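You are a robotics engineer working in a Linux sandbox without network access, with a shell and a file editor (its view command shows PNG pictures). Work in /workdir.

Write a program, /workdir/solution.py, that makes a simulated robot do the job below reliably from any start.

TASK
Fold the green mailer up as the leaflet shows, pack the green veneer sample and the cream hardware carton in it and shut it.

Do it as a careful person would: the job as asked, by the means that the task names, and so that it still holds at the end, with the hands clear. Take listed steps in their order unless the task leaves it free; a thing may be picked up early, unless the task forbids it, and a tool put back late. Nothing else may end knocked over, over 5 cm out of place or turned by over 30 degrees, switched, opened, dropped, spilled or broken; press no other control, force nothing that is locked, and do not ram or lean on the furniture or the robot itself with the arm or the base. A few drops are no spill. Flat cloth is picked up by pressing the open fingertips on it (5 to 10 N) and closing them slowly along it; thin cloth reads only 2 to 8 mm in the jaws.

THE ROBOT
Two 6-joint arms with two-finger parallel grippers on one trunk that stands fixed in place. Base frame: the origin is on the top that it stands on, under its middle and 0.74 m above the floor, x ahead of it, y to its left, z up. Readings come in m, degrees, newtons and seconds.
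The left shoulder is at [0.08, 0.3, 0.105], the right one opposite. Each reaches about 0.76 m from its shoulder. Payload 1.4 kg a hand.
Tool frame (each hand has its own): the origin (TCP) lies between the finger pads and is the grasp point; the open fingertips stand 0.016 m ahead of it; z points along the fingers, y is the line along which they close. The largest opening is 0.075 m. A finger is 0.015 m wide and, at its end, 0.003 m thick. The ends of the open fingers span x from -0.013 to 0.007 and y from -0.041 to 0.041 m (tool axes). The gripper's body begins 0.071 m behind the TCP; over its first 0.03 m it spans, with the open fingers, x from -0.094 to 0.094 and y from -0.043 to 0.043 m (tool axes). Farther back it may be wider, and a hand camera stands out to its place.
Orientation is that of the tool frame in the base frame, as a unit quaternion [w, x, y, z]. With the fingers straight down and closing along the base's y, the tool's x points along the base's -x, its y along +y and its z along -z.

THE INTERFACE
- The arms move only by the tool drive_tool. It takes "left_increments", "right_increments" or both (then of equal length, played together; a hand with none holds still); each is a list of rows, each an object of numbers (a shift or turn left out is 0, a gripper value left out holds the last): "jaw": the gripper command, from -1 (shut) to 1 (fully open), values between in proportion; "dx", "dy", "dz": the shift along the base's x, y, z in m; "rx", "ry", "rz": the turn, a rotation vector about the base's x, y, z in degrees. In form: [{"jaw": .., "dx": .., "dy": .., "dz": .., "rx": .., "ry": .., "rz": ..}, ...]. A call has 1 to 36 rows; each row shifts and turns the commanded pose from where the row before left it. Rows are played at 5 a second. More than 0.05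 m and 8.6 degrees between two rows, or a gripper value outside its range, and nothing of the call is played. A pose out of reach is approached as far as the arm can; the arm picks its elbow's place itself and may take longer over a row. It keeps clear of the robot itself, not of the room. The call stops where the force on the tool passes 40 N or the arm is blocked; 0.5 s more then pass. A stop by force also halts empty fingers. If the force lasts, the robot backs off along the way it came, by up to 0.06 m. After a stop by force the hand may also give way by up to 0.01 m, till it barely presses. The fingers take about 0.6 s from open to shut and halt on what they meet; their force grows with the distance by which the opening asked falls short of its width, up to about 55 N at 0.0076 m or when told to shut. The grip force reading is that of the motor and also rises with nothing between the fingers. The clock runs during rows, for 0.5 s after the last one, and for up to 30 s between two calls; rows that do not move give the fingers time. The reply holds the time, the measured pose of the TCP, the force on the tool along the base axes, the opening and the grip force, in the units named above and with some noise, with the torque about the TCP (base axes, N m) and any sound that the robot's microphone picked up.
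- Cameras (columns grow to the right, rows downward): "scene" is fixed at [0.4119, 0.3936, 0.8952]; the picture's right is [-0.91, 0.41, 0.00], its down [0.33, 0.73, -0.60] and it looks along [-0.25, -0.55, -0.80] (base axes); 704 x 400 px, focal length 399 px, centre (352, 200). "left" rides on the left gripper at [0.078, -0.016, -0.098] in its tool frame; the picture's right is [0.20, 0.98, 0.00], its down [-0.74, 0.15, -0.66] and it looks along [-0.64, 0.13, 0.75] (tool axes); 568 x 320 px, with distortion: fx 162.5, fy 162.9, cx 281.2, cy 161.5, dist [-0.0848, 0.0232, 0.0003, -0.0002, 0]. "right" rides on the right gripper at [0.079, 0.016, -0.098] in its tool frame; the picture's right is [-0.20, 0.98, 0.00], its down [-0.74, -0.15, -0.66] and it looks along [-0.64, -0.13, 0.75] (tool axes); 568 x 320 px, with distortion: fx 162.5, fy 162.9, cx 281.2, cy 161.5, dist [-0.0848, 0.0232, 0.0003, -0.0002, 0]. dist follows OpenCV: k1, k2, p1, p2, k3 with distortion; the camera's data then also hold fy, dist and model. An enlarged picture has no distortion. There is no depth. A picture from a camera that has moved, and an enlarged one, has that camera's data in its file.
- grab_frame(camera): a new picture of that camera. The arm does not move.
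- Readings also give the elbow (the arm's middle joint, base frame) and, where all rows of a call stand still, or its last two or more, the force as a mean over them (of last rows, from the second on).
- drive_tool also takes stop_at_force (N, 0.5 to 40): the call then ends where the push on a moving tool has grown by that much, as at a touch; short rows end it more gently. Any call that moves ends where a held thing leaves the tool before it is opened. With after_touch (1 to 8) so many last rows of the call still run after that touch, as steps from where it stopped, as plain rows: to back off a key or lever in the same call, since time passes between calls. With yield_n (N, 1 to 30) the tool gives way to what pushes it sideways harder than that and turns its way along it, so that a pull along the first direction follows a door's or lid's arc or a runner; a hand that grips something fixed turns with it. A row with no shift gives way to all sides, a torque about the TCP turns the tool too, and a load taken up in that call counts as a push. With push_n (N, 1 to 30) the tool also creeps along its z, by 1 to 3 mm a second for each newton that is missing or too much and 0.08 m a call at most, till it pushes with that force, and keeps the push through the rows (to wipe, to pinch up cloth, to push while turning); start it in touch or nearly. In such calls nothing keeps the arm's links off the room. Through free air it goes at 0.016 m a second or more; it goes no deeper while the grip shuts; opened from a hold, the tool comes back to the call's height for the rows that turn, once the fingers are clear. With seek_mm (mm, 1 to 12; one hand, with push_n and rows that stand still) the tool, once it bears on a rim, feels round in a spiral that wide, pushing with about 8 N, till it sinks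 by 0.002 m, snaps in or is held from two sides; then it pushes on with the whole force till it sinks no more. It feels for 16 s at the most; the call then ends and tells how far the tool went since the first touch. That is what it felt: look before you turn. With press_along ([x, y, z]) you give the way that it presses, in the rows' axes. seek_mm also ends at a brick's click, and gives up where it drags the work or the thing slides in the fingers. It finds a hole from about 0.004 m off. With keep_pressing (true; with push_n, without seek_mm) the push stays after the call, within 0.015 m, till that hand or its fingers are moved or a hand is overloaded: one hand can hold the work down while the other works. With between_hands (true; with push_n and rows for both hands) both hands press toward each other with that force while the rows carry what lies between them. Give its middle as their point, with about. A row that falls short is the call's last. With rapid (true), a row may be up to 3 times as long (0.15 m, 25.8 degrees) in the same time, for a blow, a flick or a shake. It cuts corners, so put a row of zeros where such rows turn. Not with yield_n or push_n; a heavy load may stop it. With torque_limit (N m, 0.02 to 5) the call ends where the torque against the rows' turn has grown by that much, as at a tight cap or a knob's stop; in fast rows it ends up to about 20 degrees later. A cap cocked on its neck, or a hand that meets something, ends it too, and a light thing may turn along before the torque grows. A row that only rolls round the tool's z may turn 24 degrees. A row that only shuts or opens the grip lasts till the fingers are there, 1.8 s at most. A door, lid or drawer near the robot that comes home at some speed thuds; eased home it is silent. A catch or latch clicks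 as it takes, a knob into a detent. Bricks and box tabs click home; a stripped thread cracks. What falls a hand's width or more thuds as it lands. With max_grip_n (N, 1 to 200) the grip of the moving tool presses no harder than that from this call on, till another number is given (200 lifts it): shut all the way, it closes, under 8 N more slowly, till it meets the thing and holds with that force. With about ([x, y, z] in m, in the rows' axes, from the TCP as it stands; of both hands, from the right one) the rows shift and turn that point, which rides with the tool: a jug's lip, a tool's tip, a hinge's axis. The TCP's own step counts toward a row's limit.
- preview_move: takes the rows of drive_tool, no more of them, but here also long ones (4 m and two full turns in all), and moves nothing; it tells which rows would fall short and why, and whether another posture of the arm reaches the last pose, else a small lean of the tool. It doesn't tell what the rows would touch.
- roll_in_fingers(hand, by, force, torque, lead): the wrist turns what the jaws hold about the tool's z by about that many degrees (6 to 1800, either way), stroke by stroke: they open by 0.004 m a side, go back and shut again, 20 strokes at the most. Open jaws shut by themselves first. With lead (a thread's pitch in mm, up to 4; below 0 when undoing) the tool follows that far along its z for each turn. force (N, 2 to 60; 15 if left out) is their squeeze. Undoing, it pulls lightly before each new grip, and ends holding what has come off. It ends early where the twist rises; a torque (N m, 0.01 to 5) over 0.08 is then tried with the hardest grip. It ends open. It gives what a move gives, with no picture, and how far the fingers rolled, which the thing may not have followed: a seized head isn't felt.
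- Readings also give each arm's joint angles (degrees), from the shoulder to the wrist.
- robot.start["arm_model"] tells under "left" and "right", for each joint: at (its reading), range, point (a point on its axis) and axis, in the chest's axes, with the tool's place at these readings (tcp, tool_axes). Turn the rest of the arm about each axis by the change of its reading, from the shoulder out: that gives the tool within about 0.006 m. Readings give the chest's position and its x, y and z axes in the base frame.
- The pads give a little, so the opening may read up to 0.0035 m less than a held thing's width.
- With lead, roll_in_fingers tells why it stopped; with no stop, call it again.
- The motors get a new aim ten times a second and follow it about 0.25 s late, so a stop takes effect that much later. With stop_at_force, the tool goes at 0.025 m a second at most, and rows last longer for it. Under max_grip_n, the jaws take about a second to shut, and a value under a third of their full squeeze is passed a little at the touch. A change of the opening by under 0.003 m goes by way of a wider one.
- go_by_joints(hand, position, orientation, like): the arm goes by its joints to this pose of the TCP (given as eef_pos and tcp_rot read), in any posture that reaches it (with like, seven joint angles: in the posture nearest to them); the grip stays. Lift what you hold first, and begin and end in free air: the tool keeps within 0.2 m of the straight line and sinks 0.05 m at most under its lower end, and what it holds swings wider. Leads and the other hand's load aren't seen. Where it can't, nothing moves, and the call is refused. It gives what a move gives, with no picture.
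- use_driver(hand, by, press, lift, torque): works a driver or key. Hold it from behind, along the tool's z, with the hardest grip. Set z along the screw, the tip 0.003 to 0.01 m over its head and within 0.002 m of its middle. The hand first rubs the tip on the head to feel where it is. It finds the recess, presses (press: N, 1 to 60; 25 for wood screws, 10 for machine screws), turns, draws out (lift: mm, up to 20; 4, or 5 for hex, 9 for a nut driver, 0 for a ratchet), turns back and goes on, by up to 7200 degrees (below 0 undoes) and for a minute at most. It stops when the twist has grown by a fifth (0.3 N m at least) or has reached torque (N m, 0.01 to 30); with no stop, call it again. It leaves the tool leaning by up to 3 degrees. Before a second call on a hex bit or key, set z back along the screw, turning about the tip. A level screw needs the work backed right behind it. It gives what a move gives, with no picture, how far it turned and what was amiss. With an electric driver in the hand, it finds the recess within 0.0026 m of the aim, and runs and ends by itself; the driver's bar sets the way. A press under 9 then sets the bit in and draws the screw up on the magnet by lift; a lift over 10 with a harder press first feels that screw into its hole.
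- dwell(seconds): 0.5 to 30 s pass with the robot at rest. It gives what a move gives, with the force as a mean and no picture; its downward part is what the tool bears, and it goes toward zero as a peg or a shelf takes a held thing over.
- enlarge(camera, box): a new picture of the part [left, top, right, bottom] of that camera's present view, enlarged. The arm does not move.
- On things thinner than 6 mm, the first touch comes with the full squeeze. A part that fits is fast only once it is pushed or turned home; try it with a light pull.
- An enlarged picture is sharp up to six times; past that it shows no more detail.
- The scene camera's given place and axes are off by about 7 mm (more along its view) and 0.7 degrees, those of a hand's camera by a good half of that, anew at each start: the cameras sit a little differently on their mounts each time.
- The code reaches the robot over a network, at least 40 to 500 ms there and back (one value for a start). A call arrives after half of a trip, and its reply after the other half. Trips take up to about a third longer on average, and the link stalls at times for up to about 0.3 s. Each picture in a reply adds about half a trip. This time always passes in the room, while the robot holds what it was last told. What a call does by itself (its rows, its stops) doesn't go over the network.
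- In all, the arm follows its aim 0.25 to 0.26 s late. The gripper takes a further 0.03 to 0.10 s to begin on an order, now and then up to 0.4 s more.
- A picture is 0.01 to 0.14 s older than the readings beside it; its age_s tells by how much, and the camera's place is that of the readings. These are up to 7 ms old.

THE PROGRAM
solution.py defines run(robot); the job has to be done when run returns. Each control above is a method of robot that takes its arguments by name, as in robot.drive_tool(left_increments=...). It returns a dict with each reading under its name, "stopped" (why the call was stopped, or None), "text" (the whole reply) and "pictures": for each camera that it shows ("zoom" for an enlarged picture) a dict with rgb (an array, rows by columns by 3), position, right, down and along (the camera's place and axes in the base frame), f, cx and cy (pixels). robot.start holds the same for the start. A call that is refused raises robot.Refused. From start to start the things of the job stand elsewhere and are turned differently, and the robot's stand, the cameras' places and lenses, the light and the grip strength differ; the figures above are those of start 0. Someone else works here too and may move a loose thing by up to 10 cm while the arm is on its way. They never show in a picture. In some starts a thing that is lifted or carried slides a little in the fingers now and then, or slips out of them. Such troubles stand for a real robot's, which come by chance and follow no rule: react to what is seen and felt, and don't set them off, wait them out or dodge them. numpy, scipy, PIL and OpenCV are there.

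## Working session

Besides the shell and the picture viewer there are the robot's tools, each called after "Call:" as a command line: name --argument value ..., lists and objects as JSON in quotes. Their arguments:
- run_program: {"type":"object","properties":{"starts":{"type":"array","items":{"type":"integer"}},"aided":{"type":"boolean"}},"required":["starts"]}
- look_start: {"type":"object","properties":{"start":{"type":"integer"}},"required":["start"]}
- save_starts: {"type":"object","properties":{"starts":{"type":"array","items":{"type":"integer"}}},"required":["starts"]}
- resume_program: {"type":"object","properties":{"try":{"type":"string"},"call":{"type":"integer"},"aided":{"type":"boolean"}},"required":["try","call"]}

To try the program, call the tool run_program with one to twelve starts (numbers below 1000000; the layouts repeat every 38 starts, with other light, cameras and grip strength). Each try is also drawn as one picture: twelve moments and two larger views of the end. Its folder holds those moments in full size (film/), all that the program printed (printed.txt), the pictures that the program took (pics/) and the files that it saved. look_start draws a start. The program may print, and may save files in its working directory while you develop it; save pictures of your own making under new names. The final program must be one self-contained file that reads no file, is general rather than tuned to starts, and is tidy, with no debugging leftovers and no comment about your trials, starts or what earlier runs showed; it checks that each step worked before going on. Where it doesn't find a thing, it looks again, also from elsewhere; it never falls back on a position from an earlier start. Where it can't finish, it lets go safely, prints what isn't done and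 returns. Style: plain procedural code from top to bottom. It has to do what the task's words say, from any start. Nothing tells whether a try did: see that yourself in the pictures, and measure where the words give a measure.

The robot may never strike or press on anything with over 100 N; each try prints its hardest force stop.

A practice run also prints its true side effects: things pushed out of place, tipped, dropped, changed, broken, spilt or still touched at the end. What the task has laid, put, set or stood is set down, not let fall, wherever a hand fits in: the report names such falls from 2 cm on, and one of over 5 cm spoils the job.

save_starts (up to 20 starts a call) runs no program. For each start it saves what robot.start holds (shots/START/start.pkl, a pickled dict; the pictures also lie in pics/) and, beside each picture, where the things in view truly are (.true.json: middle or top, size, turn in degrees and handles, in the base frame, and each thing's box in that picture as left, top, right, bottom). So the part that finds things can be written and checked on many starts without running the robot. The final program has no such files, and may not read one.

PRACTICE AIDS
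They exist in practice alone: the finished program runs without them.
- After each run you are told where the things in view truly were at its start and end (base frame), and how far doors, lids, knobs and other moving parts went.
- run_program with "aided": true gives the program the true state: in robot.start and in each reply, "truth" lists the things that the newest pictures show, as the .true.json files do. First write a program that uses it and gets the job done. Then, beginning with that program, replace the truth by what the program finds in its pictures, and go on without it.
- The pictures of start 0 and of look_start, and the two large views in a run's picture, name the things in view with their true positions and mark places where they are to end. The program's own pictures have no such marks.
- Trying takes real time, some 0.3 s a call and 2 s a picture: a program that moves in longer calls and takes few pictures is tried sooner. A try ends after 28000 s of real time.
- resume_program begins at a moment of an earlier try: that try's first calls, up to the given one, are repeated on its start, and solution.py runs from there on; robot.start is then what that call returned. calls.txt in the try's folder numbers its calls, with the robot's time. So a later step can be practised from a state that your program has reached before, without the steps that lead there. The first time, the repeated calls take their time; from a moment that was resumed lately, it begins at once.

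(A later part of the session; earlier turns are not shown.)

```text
truly, parts that move: green mailer left front ear turns from 90 (shut) to 0 (open) degrees: -0 at the start, -0.1 to 110.5 on the way, 89.5 at the end; green mailer front wall turns from 90 (shut) to 0 (open) degrees: 0 at the start, 0 to 91.2 on the way, 89.1 at the end; green mailer left outer wall turns from 90 (shut) to 0 (open) degrees: -0 at the start, -0 to 92.3 on the way, 89.6 at the end; green mailer left wall top turns from 90 (shut) to 0 (open) degrees: 0 at the start, -0.2 to 98.3 on the way, 93.6 at the end; green mailer left inner wall turns from 90 (shut) to 0 (open) degrees: 0 at the start, -0.1 to 103.3 on the way, 85.7 at the end; green mailer right front ear turns from 90 (shut) to 0 (open) degrees: -0 at the start, -0.5 to 89.5 on the way, 89.5 at the end; green mailer left back ear turns from 90 (shut) to 0 (open) degrees: 0 at the start, 0 to 96.1 on the way, 89.5 at the end; green mailer right inner wall turns from 90 (shut) to 0 (open) degrees: 0 at the start, -0.1 to 107.8 on the way, 87 at the end
The mailer is folded, packed and shut.

start 315: the program ran to its end; ended at 1344 s after 507 calls; force stops 0; side effects: none; picture: runs/094_start315/film.png
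truly, at the start (base frame, m): green mailer middle [0.249, -0.355, 0.002], turned -47.0 degrees; green veneer sample middle [0.239, 0.107, 0.008], turned 3.0 degrees; green mailer inside top [0.252, -0.353, 0.003], turned -47.0 degrees; cream hardware carton middle [0.571, -0.411, 0.009], turned 75.0 degrees; green mailer right front ear middle [0.267, -0.502, 0.002], turned to -0.0 degrees (shut 90.0, open 0.0); green mailer front wall middle [0.185, -0.414, 0.002], turned to 0.0 degrees (shut 90.0, open 0.0); green mailer right wall top middle [0.359, -0.475, 0.002], turned to 0.0 degrees (shut 90.0, open 0.0); green mailer right outer wall middle [0.336, -0.45, 0.002], turned to -0.0 degrees (shut 90.0, open 0.0); green mailer right inner wall middle [0.382, -0.499, 0.002], turned to 0.0 degrees (shut 90.0, open 0.0); green mailer left front ear middle [0.105, -0.326, 0.002], turned to -0.0 degrees (shut 90.0, open 0.0); green mailer right back ear middle [0.393, -0.385, 0.002], turned to 0.0 degrees (shut 90.0, open 0.0); green mailer back wall middle [0.313, -0.296, 0.002], turned to -0.0 degrees (shut 90.0, open 0.0); green mailer left outer wall middle [0.161, -0.261, 0.002], turned to -0.0 degrees (shut 90.0, open 0.0); green mailer left wall top middle [0.138, -0.236, 0.002], turned to 0.0 degrees (shut 90.0, open 0.0); green mailer right lid wing middle [0.45, -0.318, 0.002], turned to 0.0 degrees (shut 90.0, open 0.0); green mailer left lid wing middle [0.301, -0.158, 0.002], turned to 0.0 degrees (shut 90.0, open 0.0)
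truly, at the end (base frame, m): green mailer inside top [0.291, -0.058, 0.003], turned -98.0 degrees; green mailer left wall top middle [0.301, 0.037, 0.063], turned to 82.2 degrees (shut 90.0, open 0.0); green mailer left outer wall middle [0.302, 0.04, 0.032], turned to 89.6 degrees (shut 90.0, open 0.0); green mailer left inner wall middle [0.301, 0.033, 0.033], turned to 97.1 degrees (shut 90.0, open 0.0); green mailer left lid wing middle [0.301, 0.027, 0.038], turned to 92.5 degrees (shut 90.0, open 0.0); green mailer lid middle [0.288, -0.058, 0.06], turned to 91.3 degrees (shut 90.0, open 0.0); green mailer front wall middle [0.231, -0.049, 0.032], turned to 89.2 degrees (shut 90.0, open 0.0); green mailer tuck flap middle [0.234, -0.05, 0.031], turned to 88.2 degrees (shut 90.0, open 0.0); green mailer right wall top middle [0.273, -0.152, 0.063], turned to 87.7 degrees (shut 90.0, open 0.0); green mailer back wall middle [0.343, -0.066, 0.032], turned to 91.1 degrees (shut 90.0, open 0.0); green mailer right outer wall middle [0.273, -0.155, 0.032], turned to 89.6 degrees (shut 90.0, open 0.0); green mailer right inner wall middle [0.274, -0.148, 0.033], turned to 91.6 degrees (shut 90.0, open 0.0); green mailer right lid wing middle [0.276, -0.143, 0.038], turned to 92.7 degrees (shut 90.0, open 0.0)
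truly, parts that move: green mailer right front ear turns from 90 (shut) to 0 (open) degrees: -0 at the start, -0.1 to 107.7 on the way, 89.5 at the end; green mailer front wall turns from 90 (shut) to 0 (open) degrees: 0 at the start, 0 to 91.2 on the way, 89.2 at the end; green mailer right wall top turns from 90 (shut) to 0 (open) degrees: 0 at the start, -0.1 to 98.2 on the way, 87.7 at the end; green mailer right outer wall turns from 90 (shut) to 0 (open) degrees: -0 at the start, -0 to 91.8 on the way, 89.6 at the end; green mailer right inner wall turns from 90 (shut) to 0 (open) degrees: 0 at the start, -0.1 to 105.1 on the way, 91.6 at the end; green mailer left front ear turns from 90 (shut) to 0 (open) degrees: -0 at the start, -0.1 to 89.8 on the way, 89.5 at the end; green mailer right back ear turns from 90 (shut) to 0 (open) degrees: 0 at the start, 0 to 95.2 on the way, 89.5 at the end; green mailer back wall turns from 90 (shut) to 0 (open) degrees: -0 at the start, -0.2 to 91.3 on the way, 91.1 at the end
The mailer is folded, packed and shut.

start 316: the program ran to its end; ended at 1632 s after 614 calls; force stops 3, the hardest at 40 N; side effects: none; picture: runs/094_start316/film.png
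truly, at the start (base frame, m): green mailer middle [0.296, -0.371, 0.002], turned -30.0 degrees; green veneer sample middle [0.148, 0.008, 0.008], turned 57.0 degrees; green mailer inside top [0.298, -0.368, 0.003], turned -30.0 degrees; cream hardware carton middle [0.579, -0.592, 0.009], turned 75.0 degrees; green mailer front wall middle [0.252, -0.446, 0.002], turned to 0.0 degrees (shut 90.0, open 0.0); green mailer right front ear middle [0.356, -0.506, 0.002], turned to -0.0 degrees (shut 90.0, open 0.0); leaflet middle [0.448, 0.032, 0.133], turned -39.0 degrees; green mailer left front ear middle [0.149, -0.384, 0.002], turned to -0.0 degrees (shut 90.0, open 0.0); green mailer right outer wall middle [0.407, -0.436, 0.002], turned to -0.0 degrees (shut 90.0, open 0.0); green mailer right wall top middle [0.437, -0.454, 0.002], turned to 0.0 degrees (shut 90.0, open 0.0); green mailer right inner wall middle [0.465, -0.47, 0.002], turned to 0.0 degrees (shut 90.0, open 0.0); green mailer left outer wall middle [0.185, -0.306, 0.002], turned to -0.0 degrees (shut 90.0, open 0.0); green mailer left wall top middle [0.156, -0.289, 0.002], turned to 0.0 degrees (shut 90.0, open 0.0); green mailer left inner wall middle [0.127, -0.272, 0.002], turned to 0.0 degrees (shut 90.0, open 0.0); green mailer back wall middle [0.34, -0.296, 0.002], turned to -0.0 degrees (shut 90.0, open 0.0); green mailer right back ear middle [0.443, -0.358, 0.002], turned to 0.0 degrees (shut 90.0, open 0.0)
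truly, at the end (base frame, m): green mailer middle [0.196, -0.077, 0.002], turned -90.0 degrees; green mailer right wall top middle [0.196, -0.172, 0.063], turned to 86.5 degrees (shut 90.0, open 0.0); green mailer right outer wall middle [0.196, -0.175, 0.032], turned to 89.6 degrees (shut 90.0, open 0.0); green mailer right inner wall middle [0.196, -0.168, 0.033], turned to 92.8 degrees (shut 90.0, open 0.0); green mailer right lid wing middle [0.196, -0.163, 0.038], turned to 92.5 degrees (shut 90.0, open 0.0); green mailer left wall top middle [0.196, 0.019, 0.063], turned to 81.9 degrees (shut 90.0, open 0.0); green mailer left outer wall middle [0.196, 0.022, 0.032], turned to 89.6 degrees (shut 90.0, open 0.0); leaflet middle [0.448, 0.031, 0.133], turned -38.0 degrees; green mailer left lid wing middle [0.197, 0.009, 0.038], turned to 92.9 degrees (shut 90.0, open 0.0); green mailer left inner wall middle [0.196, 0.015, 0.034], turned to 97.4 degrees (shut 90.0, open 0.0); green mailer lid middle [0.196, -0.077, 0.06], turned to 91.4 degrees (shut 90.0, open 0.0); green mailer left front ear middle [0.164, 0.019, 0.031], turned to 89.5 degrees (shut 90.0, open 0.0); green mailer back wall middle [0.252, -0.077, 0.032], turned to 91.0 degrees (shut 90.0, open 0.0); green mailer tuck flap middle [0.142, -0.076, 0.031], turned to 88.1 degrees (shut 90.0, open 0.0); green mailer front wall middle [0.139, -0.076, 0.032], turned to 89.3 degrees (shut 90.0, open 0.0)
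truly, parts that move: green mailer front wall turns from 90 (shut) to 0 (open) degrees: 0 at the start, 0 to 91.2 on the way, 89.3 at the end; green mailer right front ear turns from 90 (shut) to 0 (open) degrees: -0 at the start, -0.1 to 109.6 on the way, 89.5 at the end; green mailer left front ear turns from 90 (shut) to 0 (open) degrees: -0 at the start, -6.3 to 89.5 on the way, 89.5 at the end; green mailer right outer wall turns from 90 (shut) to 0 (open) degrees: -0 at the start, -0 to 91.9 on the way, 89.6 at the end; green mailer right wall top turns from 90 (shut) to 0 (open) degrees: 0 at the start, -0.1 to 98.5 on the way, 86.5 at the end; green mailer right inner wall turns from 90 (shut) to 0 (open) degrees: 0 at the start, -0.1 to 109.6 on the way, 92.8 at the end; green mailer left outer wall turns from 90 (shut) to 0 (open) degrees: -0 at the start, -0 to 89.9 on the way, 89.6 at the end; green mailer left wall top turns from 90 (shut) to 0 (open) degrees: 0 at the start, -0.1 to 82.6 on the way, 81.9 at the end
Put aside: a move was cut short.
Raise front wall: a move was cut short.
Raise front wall: a move was cut short.
Put in: the load has slipped out of the jaws.
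The mailer is folded, packed and shut.

start 317: the program ran to its end; ended at 1163 s after 475 calls; force stops 2, the hardest at 40 N; side effects: none; picture: runs/094_start317/film.png
truly, at the start (base frame, m): green mailer middle [0.232, -0.247, 0.002], turned 100.0 degrees; green veneer sample middle [0.052, -0.66, 0.008], turned 60.0 degrees; green mailer inside top [0.228, -0.247, 0.003], turned 100.0 degrees; cream hardware carton middle [0.09, 0.098, 0.009], turned 122.0 degrees; green mailer left front ear middle [0.338, -0.349, 0.002], turned to -0.0 degrees (shut 90.0, open 0.0); green mailer front wall middle [0.318, -0.231, 0.002], turned to 0.0 degrees (shut 90.0, open 0.0); green mailer left outer wall middle [0.255, -0.374, 0.002], turned to -0.0 degrees (shut 90.0, open 0.0); green mailer left wall top middle [0.262, -0.407, 0.002], turned to 0.0 degrees (shut 90.0, open 0.0); green mailer left inner wall middle [0.268, -0.44, 0.002], turned to 0.0 degrees (shut 90.0, open 0.0); green mailer right front ear middle [0.295, -0.113, 0.002], turned to -0.0 degrees (shut 90.0, open 0.0); green mailer left back ear middle [0.17, -0.38, 0.002], turned to 0.0 degrees (shut 90.0, open 0.0); green mailer back wall middle [0.146, -0.262, 0.002], turned to -0.0 degrees (shut 90.0, open 0.0); green mailer right outer wall middle [0.209, -0.12, 0.002], turned to -0.0 degrees (shut 90.0, open 0.0); green mailer right wall top middle [0.203, -0.086, 0.002], turned to 0.0 degrees (shut 90.0, open 0.0); green mailer right back ear middle [0.126, -0.144, 0.002], turned to 0.0 degrees (shut 90.0, open 0.0); green mailer right inner wall middle [0.197, -0.054, 0.002], turned to 0.0 degrees (shut 90.0, open 0.0)
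truly, at the end (base frame, m): green mailer middle [0.228, 0.0, 0.002], turned -95.0 degrees; green veneer sample middle [0.228, 0.0, 0.011], turned -94.0 degrees; green mailer inside top [0.232, -0.001, 0.003], turned -95.0 degrees; cream hardware carton middle [0.226, -0.002, 0.028], turned 84.0 degrees; green mailer left wall top middle [0.236, 0.094, 0.063], turned to 89.7 degrees (shut 90.0, open 0.0); green mailer left outer wall middle [0.237, 0.098, 0.032], turned to 89.6 degrees (shut 90.0, open 0.0); green mailer right wall top middle [0.219, -0.095, 0.063], turned to 88.7 degrees (shut 90.0, open 0.0); green mailer left inner wall middle [0.236, 0.091, 0.033], turned to 89.6 degrees (shut 90.0, open 0.0); green mailer left lid wing middle [0.237, 0.085, 0.038], turned to 92.4 degrees (shut 90.0, open 0.0); green mailer right outer wall middle [0.219, -0.099, 0.032], turned to 89.6 degrees (shut 90.0, open 0.0); green mailer right back ear middle [0.25, -0.098, 0.03], turned to 89.5 degrees (shut 90.0, open 0.0); green mailer right inner wall middle [0.22, -0.091, 0.033], turned to 90.6 degrees (shut 90.0, open 0.0); green mailer right front ear middle [0.188, -0.092, 0.031], turned to 89.5 degrees (shut 90.0, open 0.0); green mailer right lid wing middle [0.221, -0.086, 0.038], turned to 92.1 degrees (shut 90.0, open 0.0)
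truly, parts that move: green mailer left front ear turns from 90 (shut) to 0 (open) degrees: -0 at the start, -0.2 to 107.8 on the way, 89.5 at the end; green mailer front wall turns from 90 (shut) to 0 (open) degrees: 0 at the start, 0 to 91.2 on the way, 89.7 at the end; green mailer left outer wall turns from 90 (shut) to 0 (open) degrees: -0 at the start, -0.2 to 91.9 on the way, 89.6 at the end; green mailer left wall top turns from 90 (shut) to 0 (open) degrees: 0 at the start, 0 to 97.5 on the way, 89.7 at the end; green mailer left inner wall turns from 90 (shut) to 0 (open) degrees: 0 at the start, 0 to 102.9 on the way, 89.6 at the end; green mailer right front ear turns from 90 (shut) to 0 (open) degrees: -0 at the start, -1.5 to 89.7 on the way, 89.5 at the end; green mailer left back ear turns from 90 (shut) to 0 (open) degrees: 0 at the start, 0 to 95.6 on the way, 89.5 at the end; green mailer back wall turns from 90 (shut) to 0 (open) degrees: -0 at the start, -0.1 to 91.3 on the way, 90.6 at the end
Put aside: the load has slipped out of the jaws.
Raise front wall: a move was cut short.
Seat wall: a move was cut short.
The mailer is folded, packed and shut.

start 318: the program ran to its end; ended at 1702 s after 603 calls; force stops 0; side effects: none; picture: runs/094_start318/film.png
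truly, at the start (base frame, m): green mailer middle [0.178, -0.039, 0.002], turned 23.0 degrees; green veneer sample middle [0.149, 0.438, 0.008], turned 139.0 degrees; green mailer inside top [0.176, -0.035, 0.003], turned 23.0 degrees; cream hardware carton middle [0.173, -0.382, 0.009], turned 143.0 degrees; green mailer right front ear middle [0.322, -0.072, 0.002], turned to -0.0 degrees (shut 90.0, open 0.0); green mailer front wall middle [0.211, -0.119, 0.002], turned to 0.0 degrees (shut 90.0, open 0.0); green mailer right outer wall middle [0.297, 0.011, 0.002], turned to -0.0 degrees (shut 90.0, open 0.0); green mailer left front ear middle [0.1, -0.164, 0.002], turned to -0.0 degrees (shut 90.0, open 0.0); green mailer right wall top middle [0.328, 0.024, 0.002], turned to 0.0 degrees (shut 90.0, open 0.0); green mailer right inner wall middle [0.359, 0.036, 0.002], turned to 0.0 degrees (shut 90.0, open 0.0); green mailer tuck flap middle [0.08, 0.196, 0.002], turned to -0.0 degrees (shut 90.0, open 0.0); leaflet middle [0.519, 0.05, 0.133], turned -90.0 degrees; green mailer right lid wing middle [0.213, 0.163, 0.002], turned to 0.0 degrees (shut 90.0, open 0.0); green mailer left outer wall middle [0.059, -0.089, 0.002], turned to -0.0 degrees (shut 90.0, open 0.0); green mailer lid middle [0.112, 0.12, 0.002], turned to -0.0 degrees (shut 90.0, open 0.0); green mailer right back ear middle [0.256, 0.086, 0.002], turned to 0.0 degrees (shut 90.0, open 0.0)
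truly, at the end (base frame, m): green mailer left wall top middle [0.291, 0.088, 0.062], turned to 93.3 degrees (shut 90.0, open 0.0); green mailer right wall top middle [0.225, -0.09, 0.062], turned to 92.4 degrees (shut 90.0, open 0.0); green mailer left outer wall middle [0.292, 0.091, 0.032], turned to 89.6 degrees (shut 90.0, open 0.0); green mailer right outer wall middle [0.224, -0.093, 0.032], turned to 89.6 degrees (shut 90.0, open 0.0); green mailer left inner wall middle [0.29, 0.085, 0.032], turned to 86.0 degrees (shut 90.0, open 0.0); green mailer right inner wall middle [0.226, -0.087, 0.032], turned to 86.9 degrees (shut 90.0, open 0.0); green mailer left lid wing middle [0.288, 0.079, 0.038], turned to 92.5 degrees (shut 90.0, open 0.0); green mailer right lid wing middle [0.229, -0.082, 0.038], turned to 91.9 degrees (shut 90.0, open 0.0); green mailer front wall middle [0.205, 0.019, 0.032], turned to 89.2 degrees (shut 90.0, open 0.0); green mailer tuck flap middle [0.207, 0.018, 0.031], turned to 88.3 degrees (shut 90.0, open 0.0); green mailer lid middle [0.258, -0.001, 0.06], turned to 91.3 degrees (shut 90.0, open 0.0)
truly, parts that move: green mailer right front ear turns from 90 (shut) to 0 (open) degrees: -0 at the start, -0.3 to 89.5 on the way, 89.5 at the end; green mailer front wall turns from 90 (shut) to 0 (open) degrees: 0 at the start, 0 to 91.2 on the way, 89.2 at the end; green mailer right outer wall turns from 90 (shut) to 0 (open) degrees: -0 at the start, -0 to 89.8 on the way, 89.6 at the end; green mailer left front ear turns from 90 (shut) to 0 (open) degrees: -0 at the start, -1.4 to 107.1 on the way, 89.5 at the end; green mailer right wall top turns from 90 (shut) to 0 (open) degrees: 0 at the start, -0.1 to 93.8 on the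 way, 92.4 at the end; green mailer right inner wall turns from 90 (shut) to 0 (open) degrees: 0 at the start, -0.1 to 106.4 on the way, 86.9 at the end; green mailer tuck flap turns from 90 (shut) to 0 (open) degrees: -0 at the start, -0 to 118.7 on the way, 88.3 at the end; green mailer right lid wing turns from 90 (shut) to 0 (open) degrees: 0 at the start, 0 to 172 on the way, 91.9 at the end
Lay between arms: the mailer does not come to where it is needed.
Put in: the right arm cannot reach a pose.
The mailer is folded, packed and shut.

start 319: the program ran to its end; ended at 674 s after 237 calls; force stops 1, the hardest at 40 N; side effects: none; picture: runs/094_start319/film.png
truly, at the start (base frame, m): green mailer middle [0.238, -0.322, 0.002], turned -41.0 degrees; green veneer sample middle [0.117, -0.025, 0.008], turned 31.0 degrees; cream hardware carton middle [0.532, -0.378, 0.009], turned 154.0 degrees; green mailer right back ear middle [0.385, -0.336, 0.002], turned to 0.0 degrees (shut 90.0, open 0.0); green mailer right lid wing middle [0.434, -0.263, 0.002], turned to 0.0 degrees (shut 90.0, open 0.0); green mailer back wall middle [0.295, -0.256, 0.002], turned to -0.0 degrees (shut 90.0, open 0.0); green mailer lid middle [0.35, -0.192, 0.002], turned to -0.0 degrees (shut 90.0, open 0.0); green mailer right outer wall middle [0.336, -0.407, 0.002], turned to -0.0 degrees (shut 90.0, open 0.0); green mailer right wall top middle [0.361, -0.429, 0.002], turned to 0.0 degrees (shut 90.0, open 0.0); green mailer right inner wall middle [0.387, -0.45, 0.002], turned to 0.0 degrees (shut 90.0, open 0.0); green mailer tuck flap middle [0.404, -0.13, 0.002], turned to -0.0 degrees (shut 90.0, open 0.0); green mailer right front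 ear middle [0.273, -0.466, 0.002], turned to -0.0 degrees (shut 90.0, open 0.0); green mailer left lid wing middle [0.268, -0.12, 0.002], turned to 0.0 degrees (shut 90.0, open 0.0); green mailer left back ear middle [0.203, -0.179, 0.002], turned to 0.0 degrees (shut 90.0, open 0.0); green mailer front wall middle [0.181, -0.388, 0.002], turned to 0.0 degrees (shut 90.0, open 0.0); green mailer left outer wall middle [0.14, -0.238, 0.002], turned to -0.0 degrees (shut 90.0, open 0.0)
truly, at the end (base frame, m): green mailer middle [0.389, -0.371, 0.04], turned -117.0 degrees; green veneer sample middle [0.205, 0.335, 0.008], turned -91.0 degrees; cream hardware carton middle [0.631, -0.293, 0.009], turned -180.0 degrees; green mailer right front ear middle [0.301, -0.461, 0.108], turned to 0.2 degrees (shut 90.0, open 0.0); green mailer front wall middle [0.356, -0.354, 0.109], turned to 54.9 degrees (shut 90.0, open 0.0); green mailer right outer wall middle [0.331, -0.486, 0.041], turned to 0.2 degrees (shut 90.0, open 0.0); green mailer right wall top middle [0.315, -0.516, 0.041], turned to 0.0 degrees (shut 90.0, open 0.0); green mailer right inner wall middle [0.3, -0.546, 0.041], turned to -0.0 degrees (shut 90.0, open 0.0); green mailer left front ear middle [0.41, -0.247, 0.108], turned to -1.0 degrees (shut 90.0, open 0.0); green mailer right back ear middle [0.397, -0.51, 0.004], turned to 0.6 degrees (shut 90.0, open 0.0); green mailer back wall middle [0.453, -0.404, 0.003], turned to 45.3 degrees (shut 90.0, open 0.0); green mailer left outer wall middle [0.448, -0.256, 0.041], turned to 0.0 degrees (shut 90.0, open 0.0); green mailer right lid wing middle [0.48, -0.54, 0.007], turned to 0.5 degrees (shut 90.0, open 0.0); green mailer lid middle [0.529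, -0.443, 0.007], turned to -0.2 degrees (shut 90.0, open 0.0); green mailer left back ear middle [0.506, -0.296, 0.003], turned to 0.2 degrees (shut 90.0, open 0.0); green mailer left inner wall middle [0.478, -0.196, 0.04], turned to -0.1 degrees (shut 90.0, open 0.0)
truly, parts that move: green mailer right back ear turns from 90 (shut) to 0 (open) degrees: 0 at the start, 0 to 0.6 on the way, 0.6 at the end; green mailer right lid wing turns from 90 (shut) to 0 (open) degrees: 0 at the start, 0 to 0.5 on the way, 0.5 at the end; green mailer back wall turns from 90 (shut) to 0 (open) degrees: -0 at the start, -0.1 to 63.9 on the way, 45.3 at the end; green mailer lid turns from 90 (shut) to 0 (open) degrees: -0 at the start, -0.2 to 12.2 on the way, -0.2 at the end; green mailer right outer wall turns from 90 (shut) to 0 (open) degrees: -0 at the start, -0 to 1.5 on the way, 0.2 at the end; green mailer right wall top turns from 90 (shut) to 0 (open) degrees: 0 at the start, -0.1 to 0 on the way, 0 at the end; green mailer right inner wall turns from 90 (shut) to 0 (open) degrees: 0 at the start, 0 to 0 on the way, -0 at the end; green mailer tuck flap turns from 90 (shut) to 0 (open) degrees: -0 at the start, -0 to 1 on the way, 1 at the end
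Raise front wall: a move was cut short.
Fold ear: the front wall is not in the jaws.
Look: the mailer does not look as expected.
Stopped because the mailer does not look as expected: the mailer is not folded up or packed or shut.

start 320: the program ran to its end; ended at 1960 s after 755 calls; force stops 2, the hardest at 40 N; side effects: none; picture: runs/094_start320/film.png
truly, at the start (base frame, m): green mailer middle [0.222, -0.151, 0.002], turned 102.0 degrees; green veneer sample middle [0.04, -0.478, 0.008], turned 167.0 degrees; green mailer inside top [0.218, -0.152, 0.003], turned 102.0 degrees; cream hardware carton middle [0.016, 0.163, 0.009], turned -76.0 degrees; green mailer left front ear middle [0.33, -0.251, 0.002], turned to -0.0 degrees (shut 90.0, open 0.0); green mailer left inner wall middle [0.262, -0.343, 0.002], turned to 0.0 degrees (shut 90.0, open 0.0); green mailer left wall top middle [0.255, -0.311, 0.002], turned to 0.0 degrees (shut 90.0, open 0.0); green mailer left outer wall middle [0.248, -0.278, 0.002], turned to -0.0 degrees (shut 90.0, open 0.0); green mailer front wall middle [0.307, -0.134, 0.002], turned to 0.0 degrees (shut 90.0, open 0.0); green mailer left back ear middle [0.163, -0.286, 0.002], turned to 0.0 degrees (shut 90.0, open 0.0); green mailer back wall middle [0.137, -0.169, 0.002], turned to -0.0 degrees (shut 90.0, open 0.0); green mailer right front ear middle [0.281, -0.017, 0.002], turned to -0.0 degrees (shut 90.0, open 0.0); green mailer right inner wall middle [0.182, 0.041, 0.002], turned to 0.0 degrees (shut 90.0, open 0.0); green mailer left lid wing middle [0.075, -0.294, 0.002], turned to 0.0 degrees (shut 90.0, open 0.0); green mailer right outer wall middle [0.196, -0.025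, 0.002], turned to -0.0 degrees (shut 90.0, open 0.0); green mailer right wall top middle [0.189, 0.008, 0.002], turned to 0.0 degrees (shut 90.0, open 0.0)
truly, at the end (base frame, m): green mailer right wall top middle [0.278, -0.106, 0.062], turned to 93.0 degrees (shut 90.0, open 0.0); green mailer right outer wall middle [0.279, -0.109, 0.032], turned to 89.6 degrees (shut 90.0, open 0.0); green mailer right inner wall middle [0.278, -0.102, 0.032], turned to 86.3 degrees (shut 90.0, open 0.0); green mailer right lid wing middle [0.278, -0.097, 0.038], turned to 93.1 degrees (shut 90.0, open 0.0); green mailer left wall top middle [0.252, 0.083, 0.062], turned to 93.2 degrees (shut 90.0, open 0.0); green mailer left outer wall middle [0.252, 0.086, 0.032], turned to 89.6 degrees (shut 90.0, open 0.0); green mailer left inner wall middle [0.253, 0.079, 0.032], turned to 86.1 degrees (shut 90.0, open 0.0); green mailer left lid wing middle [0.254, 0.073, 0.038], turned to 93.2 degrees (shut 90.0, open 0.0); green mailer lid middle [0.266, -0.012, 0.06], turned to 91.4 degrees (shut 90.0, open 0.0); green mailer front wall middle [0.209, -0.019, 0.032], turned to 89.3 degrees (shut 90.0, open 0.0); green mailer tuck flap middle [0.212, -0.019, 0.031], turned to 88.1 degrees (shut 90.0, open 0.0); green mailer back wall middle [0.321, -0.004, 0.032], turned to 91.0 degrees (shut 90.0, open 0.0)
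truly, parts that move: green mailer left front ear turns from 90 (shut) to 0 (open) degrees: -0 at the start, -0 to 89.7 on the way, 89.5 at the end; green mailer left inner wall turns from 90 (shut) to 0 (open) degrees: 0 at the start, 0 to 107.5 on the way, 86.1 at the end; green mailer left wall top turns from 90 (shut) to 0 (open) degrees: 0 at the start, -0.1 to 94.5 on the way, 93.2 at the end; green mailer left outer wall turns from 90 (shut) to 0 (open) degrees: -0 at the start, -0 to 90.2 on the way, 89.6 at the end; green mailer front wall turns from 90 (shut) to 0 (open) degrees: 0 at the start, 0 to 91.2 on the way, 89.3 at the end; green mailer left back ear turns from 90 (shut) to 0 (open) degrees: 0 at the start, 0 to 89.7 on the way, 89.5 at the end; green mailer back wall turns from 90 (shut) to 0 (open) degrees: -0 at the start, -0.1 to 91.3 on the way, 91 at the end; green mailer right front ear turns from 90 (shut) to 0 (open) degrees: -0 at the start, -0.1 to 119.6 on the way, 89.5 at the end
Raise front wall: a move was cut short.
Raise front wall: a move was cut short.
Look: the mailer does not look as expected.
Look: the mailer does not look as expected.
Put in: a move was cut short.
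The mailer is folded, packed and shut.

start 321: the program ran to its end; ended at 1120 s after 403 calls; force stops 0; side effects: none; picture: runs/094_start321/film.png
truly, at the start (base frame, m): green mailer middle [0.301, 0.198, 0.002], turned 56.0 degrees; green veneer sample middle [0.368, -0.073, 0.008], turned 56.0 degrees; green mailer inside top [0.298, 0.2, 0.003], turned 56.0 degrees; cream hardware carton middle [0.021, 0.551, 0.009], turned -160.0 degrees; green mailer right outer wall middle [0.373, 0.305, 0.002], turned to -0.0 degrees (shut 90.0, open 0.0); green mailer right wall top middle [0.392, 0.333, 0.002], turned to 0.0 degrees (shut 90.0, open 0.0); green mailer right front ear middle [0.439, 0.25, 0.002], turned to -0.0 degrees (shut 90.0, open 0.0); green mailer right inner wall middle [0.41, 0.361, 0.002], turned to 0.0 degrees (shut 90.0, open 0.0); green mailer right back ear middle [0.297, 0.345, 0.002], turned to 0.0 degrees (shut 90.0, open 0.0); green mailer front wall middle [0.373, 0.149, 0.002], turned to 0.0 degrees (shut 90.0, open 0.0); green mailer back wall middle [0.229, 0.246, 0.002], turned to -0.0 degrees (shut 90.0, open 0.0); green mailer right lid wing middle [0.218, 0.385, 0.002], turned to 0.0 degrees (shut 90.0, open 0.0); green mailer lid middle [0.158, 0.293, 0.002], turned to -0.0 degrees (shut 90.0, open 0.0); green mailer left front ear middle [0.306, 0.05, 0.002], turned to -0.0 degrees (shut 90.0, open 0.0); green mailer left outer wall middle [0.23, 0.09, 0.002], turned to -0.0 degrees (shut 90.0, open 0.0); green mailer left back ear middle [0.163, 0.145, 0.002], turned to 0.0 degrees (shut 90.0, open 0.0)
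truly, at the end (base frame, m): green mailer middle [0.302, 0.036, 0.002], turned -88.0 degrees; green veneer sample middle [0.293, 0.033, 0.011], turned 93.0 degrees; green mailer inside top [0.306, 0.036, 0.003], turned -88.0 degrees; cream hardware carton middle [0.295, 0.037, 0.028], turned -91.0 degrees; green mailer right wall top middle [0.306, -0.059, 0.062], turned to 93.0 degrees (shut 90.0, open 0.0); green mailer right outer wall middle [0.306, -0.062, 0.032], turned to 89.6 degrees (shut 90.0, open 0.0); green mailer right front ear middle [0.274, -0.06, 0.031], turned to 89.5 degrees (shut 90.0, open 0.0); green mailer right inner wall middle [0.305, -0.055, 0.032], turned to 86.3 degrees (shut 90.0, open 0.0); green mailer right lid wing middle [0.306, -0.05, 0.038], turned to 92.9 degrees (shut 90.0, open 0.0); green mailer left wall top middle [0.298, 0.131, 0.062], turned to 92.7 degrees (shut 90.0, open 0.0); green mailer left outer wall middle [0.298, 0.135, 0.032], turned to 89.6 degrees (shut 90.0, open 0.0); green mailer left inner wall middle [0.299, 0.128, 0.032], turned to 86.6 degrees (shut 90.0, open 0.0); green mailer left lid wing middle [0.3, 0.122, 0.038], turned to 92.4 degrees (shut 90.0, open 0.0); leaflet middle [-0.142, 0.277, 0.133], turned 91.0 degrees; green mailer lid middle [0.303, 0.036, 0.06], turned to 91.4 degrees (shut 90.0, open 0.0); green mailer front wall middle [0.245, 0.034, 0.032], turned to 89.3 degrees (shut 90.0, open 0.0)
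truly, parts that move: green mailer right outer wall turns from 90 (shut) to 0 (open) degrees: -0 at the start, -0 to 90.8 on the way, 89.6 at the end; green mailer right wall top turns from 90 (shut) to 0 (open) degrees: 0 at the start, -0.4 to 98.2 on the way, 93 at the end; green mailer right front ear turns from 90 (shut) to 0 (open) degrees: -0 at the start, -0.2 to 92.3 on the way, 89.5 at the end; green mailer right inner wall turns from 90 (shut) to 0 (open) degrees: 0 at the start, -0.4 to 108.4 on the way, 86.3 at the end; green mailer right back ear turns from 90 (shut) to 0 (open) degrees: 0 at the start, 0 to 93.8 on the way, 89.5 at the end; green mailer front wall turns from 90 (shut) to 0 (open) degrees: 0 at the start, 0 to 91.2 on the way, 89.3 at the end; green mailer back wall turns from 90 (shut) to 0 (open) degrees: -0 at the start, -0.1 to 91.3 on the way, 91 at the end; green mailer right lid wing turns from 90 (shut) to 0 (open) degrees: 0 at the start, 0 to 172 on the way, 92.9 at the end
The mailer is folded, packed and shut.

start 322: the program ran to its end; ended at 1214 s after 467 calls; force stops 0; side effects: none; picture: runs/094_start322/film.png
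truly, at the start (base frame, m): green mailer middle [0.223, -0.175, 0.002], turned 94.0 degrees; green veneer sample middle [0.074, -0.481, 0.008], turned 42.0 degrees; green mailer inside top [0.219, -0.175, 0.003], turned 94.0 degrees; green mailer left front ear middle [0.316, -0.289, 0.002], turned to -0.0 degrees (shut 90.0, open 0.0); green mailer front wall middle [0.309, -0.169, 0.002], turned to 0.0 degrees (shut 90.0, open 0.0); green mailer left outer wall middle [0.231, -0.303, 0.002], turned to -0.0 degrees (shut 90.0, open 0.0); green mailer left wall top middle [0.233, -0.337, 0.002], turned to 0.0 degrees (shut 90.0, open 0.0); green mailer left inner wall middle [0.235, -0.37, 0.002], turned to 0.0 degrees (shut 90.0, open 0.0); green mailer left back ear middle [0.145, -0.3, 0.002], turned to 0.0 degrees (shut 90.0, open 0.0); green mailer right front ear middle [0.3, -0.05, 0.002], turned to -0.0 degrees (shut 90.0, open 0.0); green mailer back wall middle [0.136, -0.18, 0.002], turned to -0.0 degrees (shut 90.0, open 0.0); green mailer right outer wall middle [0.214, -0.046, 0.002], turned to -0.0 degrees (shut 90.0, open 0.0); green mailer right inner wall middle [0.21, 0.021, 0.002], turned to 0.0 degrees (shut 90.0, open 0.0); green mailer right wall top middle [0.212, -0.012, 0.002], turned to 0.0 degrees (shut 90.0, open 0.0); green mailer left lid wing middle [0.057, -0.295, 0.002], turned to 0.0 degrees (shut 90.0, open 0.0); green mailer right back ear middle [0.129, -0.061, 0.002], turned to 0.0 degrees (shut 90.0, open 0.0)
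truly, at the end (base frame, m): green mailer middle [0.258, 0.028, 0.002], turned -109.0 degrees; green veneer sample middle [0.257, 0.029, 0.011], turned -109.0 degrees; green mailer inside top [0.261, 0.027, 0.003], turned -109.0 degrees; cream hardware carton middle [0.04, 0.217, 0.009], turned -157.0 degrees; green mailer right lid wing middle [0.285, -0.097, 0.118], turned to 0.4 degrees (shut 90.0, open 0.0); green mailer left lid wing middle [0.351, 0.111, 0.118], turned to 12.3 degrees (shut 90.0, open 0.0); green mailer right wall top middle [0.227, -0.062, 0.063], turned to 86.8 degrees (shut 90.0, open 0.0); green mailer right back ear middle [0.26, -0.073, 0.033], turned to 89.4 degrees (shut 90.0, open 0.0); green mailer right outer wall middle [0.226, -0.065, 0.032], turned to 89.5 degrees (shut 90.0, open 0.0); green mailer right inner wall middle [0.228, -0.059, 0.033], turned to 92.5 degrees (shut 90.0, open 0.0); green mailer right front ear middle [0.196, -0.052, 0.032], turned to 89.5 degrees (shut 90.0, open 0.0); green mailer front wall middle [0.203, 0.046, 0.032], turned to 87.8 degrees (shut 90.0, open 0.0); green mailer tuck flap middle [0.325, 0.005, 0.199], turned to -0.0 degrees (shut 90.0, open 0.0); green mailer lid middle [0.32, 0.007, 0.117], turned to 2.7 degrees (shut 90.0, open 0.0)
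truly, parts that move: green mailer left front ear turns from 90 (shut) to 0 (open) degrees: -0 at the start, -0 to 105 on the way, 89.5 at the end; green mailer front wall turns from 90 (shut) to 0 (open) degrees: 0 at the start, 0 to 90.6 on the way, 87.8 at the end; green mailer left outer wall turns from 90 (shut) to 0 (open) degrees: -0 at the start, -0 to 92.6 on the way, 89.5 at the end; green mailer left wall top turns from 90 (shut) to 0 (open) degrees: 0 at the start, -0.1 to 97.4 on the way, 88.4 at the end; green mailer left inner wall turns from 90 (shut) to 0 (open) degrees: 0 at the start, 0 to 107.3 on the way, 90.9 at the end; green mailer left back ear turns from 90 (shut) to 0 (open) degrees: 0 at the start, 0 to 96.7 on the way, 89.4 at the end; green mailer right front ear turns from 90 (shut) to 0 (open) degrees: -0 at the start, -1.5 to 89.5 on the way, 89.5 at the end; green mailer back wall turns from 90 (shut) to 0 (open) degrees: -0 at the start, -0.1 to 85.2 on the way, 83.9 at the end
Put aside: no hand can slide it.
Put aside: no hand can slide it.
Put aside: no hand can slide it.
Put aside: no hand can slide it.
Put in: no hand can slide it.
Put in: no hand can slide it.
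Put in: no hand can slide it.
Put in: no hand can slide it.
Put in: no hand can slide it.
Put in: no hand can slide it.
Put in: no hand can slide it.
Stopped because the hardware carton is not packed: the mailer is not packed or shut.

start 323: the program ran to its end; ended at 1479 s after 540 calls; force stops 1, the hardest at 40 N; side effects: none; picture: runs/094_start323/film.png
truly, at the start (base frame, m): green mailer middle [0.196, 0.212, 0.002], turned 97.0 degrees; green veneer sample middle [0.142, -0.175, 0.008], turned -59.0 degrees; green mailer inside top [0.192, 0.212, 0.003], turned 97.0 degrees; cream hardware carton middle [0.019, 0.497, 0.009], turned 141.0 degrees; green mailer front wall middle [0.282, 0.223, 0.002], turned to 0.0 degrees (shut 90.0, open 0.0); green mailer right front ear middle [0.266, 0.342, 0.002], turned to -0.0 degrees (shut 90.0, open 0.0); green mailer left front ear middle [0.295, 0.103, 0.002], turned to -0.0 degrees (shut 90.0, open 0.0); green mailer right outer wall middle [0.18, 0.34, 0.002], turned to -0.0 degrees (shut 90.0, open 0.0); green mailer right wall top middle [0.176, 0.374, 0.002], turned to 0.0 degrees (shut 90.0, open 0.0); green mailer right inner wall middle [0.172, 0.407, 0.002], turned to 0.0 degrees (shut 90.0, open 0.0); green mailer left outer wall middle [0.211, 0.084, 0.002], turned to -0.0 degrees (shut 90.0, open 0.0); green mailer right back ear middle [0.096, 0.321, 0.002], turned to 0.0 degrees (shut 90.0, open 0.0); green mailer back wall middle [0.109, 0.202, 0.002], turned to -0.0 degrees (shut 90.0, open 0.0); green mailer left wall top middle [0.215, 0.05, 0.002], turned to 0.0 degrees (shut 90.0, open 0.0); green mailer left inner wall middle [0.219, 0.017, 0.002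], turned to 0.0 degrees (shut 90.0, open 0.0); green mailer left back ear middle [0.125, 0.083, 0.002], turned to 0.0 degrees (shut 90.0, open 0.0)
truly, at the end (base frame, m): green mailer middle [0.17, 0.028, 0.002], turned -105.0 degrees; green veneer sample middle [0.163, 0.03, 0.011], turned 74.0 degrees; green mailer inside top [0.174, 0.027, 0.003], turned -105.0 degrees; cream hardware carton middle [0.165, 0.031, 0.028], turned -107.0 degrees; green mailer left wall top middle [0.194, 0.121, 0.063], turned to 82.3 degrees (shut 90.0, open 0.0); green mailer left front ear middle [0.163, 0.129, 0.031], turned to 89.5 degrees (shut 90.0, open 0.0); green mailer left outer wall middle [0.195, 0.124, 0.032], turned to 89.6 degrees (shut 90.0, open 0.0); green mailer left inner wall middle [0.193, 0.117, 0.033], turned to 96.9 degrees (shut 90.0, open 0.0); green mailer left lid wing middle [0.193, 0.111, 0.038], turned to 92.6 degrees (shut 90.0, open 0.0); green mailer left back ear middle [0.224, 0.113, 0.03], turned to 89.5 degrees (shut 90.0, open 0.0); green mailer right wall top middle [0.146, -0.064, 0.063], turned to 83.1 degrees (shut 90.0, open 0.0); green mailer right back ear middle [0.176, -0.071, 0.03], turned to 89.5 degrees (shut 90.0, open 0.0); green mailer right outer wall middle [0.145, -0.067, 0.032], turned to 89.6 degrees (shut 90.0, open 0.0); green mailer right inner wall middle [0.147, -0.06, 0.033], turned to 96.2 degrees (shut 90.0, open 0.0); green mailer right lid wing middle [0.149, -0.055, 0.038], turned to 91.9 degrees (shut 90.0, open 0.0); green mailer lid middle [0.171, 0.028, 0.06], turned to 91.5 degrees (shut 90.0, open 0.0)
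truly, parts that move: green mailer front wall turns from 90 (shut) to 0 (open) degrees: 0 at the start, 0 to 91.2 on the way, 89.4 at the end; green mailer right front ear turns from 90 (shut) to 0 (open) degrees: -0 at the start, -0.2 to 89.5 on the way, 89.5 at the end; green mailer left front ear turns from 90 (shut) to 0 (open) degrees: -0 at the start, -0.3 to 106.3 on the way, 89.5 at the end; green mailer right outer wall turns from 90 (shut) to 0 (open) degrees: -0 at the start, -0 to 89.9 on the way, 89.6 at the end; green mailer right wall top turns from 90 (shut) to 0 (open) degrees: 0 at the start, -0.1 to 83.8 on the way, 83.1 at the end; green mailer right inner wall turns from 90 (shut) to 0 (open) degrees: 0 at the start, -0.1 to 107.9 on the way, 96.2 at the end; green mailer left outer wall turns from 90 (shut) to 0 (open) degrees: -0 at the start, -0 to 91.7 on the way, 89.6 at the end; green mailer right back ear turns from 90 (shut) to 0 (open) degrees: 0 at the start, 0 to 89.5 on the way, 89.5 at the end
Raise front wall: a move was cut short.
The mailer is folded, packed and shut.
```

```bash
cd /workdir; cat src/8b_items.py; ./lt 094 322 | head -40 | cut -c1-220
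```

```text
# ---------------------------------------------------------------- the items

def grasp(turn, lean):
    """The grip across an item's middle, in its own axes."""
    return step([0, 0, 0.003], rot(Z, turn) @ leaning(lean, 0, 0), 0)


def pick_path(shut):
    astride = dict(shut, width=OPEN)
    return [backed_off(astride, 0.05), dict(astride, pace=0.015)] + [shut] * 5 + [backed_off(shut, 0.035, Z)]


def put_path(shut, floor, over):
    """The item goes down from the height over onto the floor; the jaws open and rise again."""
    down = backed_off(shut, floor, Z)
    loose = dict(down, width=0.062)
    return [backed_off(shut, over, Z), backed_off(down, 0.01, Z), dict(down, pace=0.005), down, loose, loose,
            backed_off(loose, over - floor, Z)]


def item_gaps(name, poses, margin):
    """How far the item, at each pose, lies within the table's edge and beyond a margin round the robot and the other things."""
    corners = put(lattice([-0.5, 0, 0.5], [-0.5, 0.5], [0]) * ITEMS[name], poses)
    others = np.vstack([item_balls(), POST[:1], [[*foot_of(hand)[:2], 0, 0.04 + margin] for hand in SIDE]])
    return np.stack([on_table(corners).min(-1), leaflet_distance(corners).min(-1) - margin,
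                     card_distance(panel_frames(STATE['box']), corners).min(-1) - margin,
                     ball_gap(with_radii(corners, [margin] * 6), others)], -1)


def free_spots(name, poses, margin):
    return item_gaps(name, poses, margin).min(-1) > 0


def grips_on(name):
    """The hands and grips that reach the item, with their room. Where it lies too cramped, it is first drawn out."""
    grips = list(product(SIDE, (0, 180), (0, 15, 30, -15, -30)))
    for _ in range(3):
        pose = STATE['last seen'][name] = STATE['items'].pop(name)
        shifts = lattice(*[np.arange(-8, 9) * 0.02] * 2, [0])
        free = item_gaps(name, pose + np.linspace(0.3 * shifts, shifts, 4), 0.003) > np.minimum(item_gaps(name, pose, 0.003), 0)
        poses = pose + np.vstack([0 * Z, shifts[free.all((0, 2))]])
        rooms = np.array([room_at(hand, pick_path(grasp(turn, lean)), poses, 15) for hand, turn, lean in grips])
        if rooms[:, 0].max() > 3:
            STATE['items'][name] = pose
            return [(*option, room) for option, room in zip(grips, rooms[:, 0]) if room > 3]
        merits = rooms.max(0) * (1 + free_spots(name, poses, 0.022)) - 80 * np.linalg.norm(poses - pose, axis=1)
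        goal = poses[merits.argmax()]
        if (goal == pose).all():
            STATE['items'][name] = pose
            break
        drag(ITEMS[name] * lattice([0, 0.3, -0.3], [0, 0.25, -0.25], [1]), pose, goal)
        STATE['last seen'][name] = goal
        locate(name)
    raise Trouble('no hand can grip the %s' % name)


def rise(hand, height):
    """Take the shut hand straight up to the height, if the arm reaches that far."""
    way = STATE['way'][hand] = dict(STATE['way'][hand], width=0)
    higher = backed_off(way, max(0, height - way['p'][2]), Z)
    if joint_room(postures(hand, [higher])[0]) > 1:
        move(hand, [higher])


def carry(hand, way):
    """Carry the item to the waypoint, and keep it low as far as the mailer allows."""
    low = dict(way, p=np.r_[way['p'][:2], min(way['p'][2], STATE['way'][hand]['p'][2])])
    line = np.linspace(STATE['command'][hand], postures(hand, [low])[0], 15)
    to_mailer = card_distance(panel_frames(STATE['box']), true_forward(hand, line)[0])
    count = np.cumprod(np.minimum(to_mailer - 0.08, arm_room(hand, line, OPEN, STATE['box'])) > 0.015).sum()
    if count > 2:
        travel(hand, way_at(hand, line[count - 1], 0))
    rise(hand, way['p'][2])
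    travel(hand, way)


def move_item(name, hand, shut, path, spot=None):
    """Take the item from the table and set it down by the path, at the spot or in the mailer. Where that fails, it goes back."""
    pose = STATE['items'].pop(name)
    pick, ways = at_pose(pick_path(shut), pose), on_box(path) if spot is None else at_pose(path, spot)
    visit(hand, pick[:-1], max_grip_n=35)
    if abs(opening(hand) - ITEMS[name][1]) > 0.005:
        raise Trouble('the %s is not in the jaws' % name)
    STATE.update(carried=name, grips={hand: ITEMS[name][1] - 0.007}, load={hand: (item_points(name) - shut['p']) @ shut['R']})
    try:
        move(hand, pick[-1:])
        carry(hand, ways[0])
        if spot is None and mailer_moved(hand):
            ways = on_box(path)
            travel(hand, ways[0])
        move(hand, ways[1:4])
    except Trouble:
        STATE['grips'] = {}
        if abs(opening(hand) - ITEMS[name][1]) < 0.005:
            rise(hand, ways[0]['p'][2])
            visit(hand, at_pose(put_path(shut, 0, 0.035), pose))
        STATE['last seen'][name] = np.r_[STATE['way'][hand]['p'][:2], pose[2]]
        raise
    finally:
        STATE.update(grips={}, load={})
    move(hand, ways[4:])


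def put_aside(name, track):
    """Lay the item aside if it is near the blank's track or where the hands will work."""
    work = np.linspace(track[-1, :2], [0.24, 0], 8)
    frames = panel_frames(FLAT)

    def distance(poses):
        seen = (poses[:, None] - track) * [1, 1, 0]
        to_blank = card_distance(frames, np.einsum('nki,kij->nkj', seen, rot(Z, track[:, 2]))).min(1) - 0.1
        return 1000 * np.minimum(np.minimum(to_blank, 0.5 * (np.linalg.norm(poses[:, None, :2] - work, axis=2).min(1) - 0.43)), 0.02)
    if name in STATE['items'] and distance(STATE['items'][name][None])[0] > -10:
        return
    if name not in STATE['items']:
        locate(name)
    spots = lattice(np.arange(-0.3, 0.7, 0.03), np.arange(-0.84, 0.85, 0.03), range(0, 360, 45))
    options, pose = grips_on(name), STATE['items'].pop(name)
    spots = spots[free_spots(name, spots, 0.035)]
    merit, best, choice = (distance(spots) - 20 * np.linalg.norm(wrapped(spots - pose) * [1, 1, 0.001], axis=1),
                           distance(pose[None])[0] + 15, None)
    for hand, turn, lean, room in options:
        behind_post = (spots[:, 0] < 0.13) & (spots[:, 1] * SIDE[hand] < 0.33)
        room = room_at(hand, put_path(grasp(turn, lean), 0, 0.045)[::3], spots, min(room, 12) * ~behind_post)
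        scores = merit + 3 * (room - 12) - abs(lean) / 10 - 999 * (room <= 0)
        if scores.max() > best:
            best, choice = scores.max(), (hand, grasp(turn, lean), spots[scores.argmax()])
    STATE['items'][name] = pose
    if choice:
        hand, shut, spot = choice
        rest(OTHER[hand])
        move_item(name, hand, shut, put_path(shut, 0, 0.045), spot)
        STATE['items'][name] = spot


def put_in(name):
    """Set the item into the mailer, on what is there already."""
    if name not in STATE['items']:
        locate(name)
    floor = CARD + sum(ITEMS[other][2] for other in STATE['packed'])
    options = grips_on(name)
    options = [option for option in options if option[3] >= min(5, max(room for *_, room in options))]
    jobs = [(hand, (turn, lean), put_path(grasp(turn + flip, lean), floor, 0.085))
            for hand, turn, lean, _ in options if lean >= min(0, max(option[2] for option in options)) for flip in (0, 180)]
    hand, (turn, lean), ways, _ = arrange(jobs, lambda hold, side: [])
    release()
    look(hand=hand)
    rest(OTHER[hand])
    locate(name, hand)
    STATE['worker'] = hand
    move_item(name, hand, grasp(turn, lean), ways)


322: drag17(6,-4) drag17(12,0) E#48 NO HAND CAN SLIDE IT drag17(12,0) E#55 NO HAND CAN SLIDE IT drag17(12,0) E#62 NO HAND CAN SLIDE IT drag17(12,0) E#69 NO HAND CAN SLIDE IT #74rafrwa #87rafrwa #93rafrwa #99rafrwa #155ra
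```

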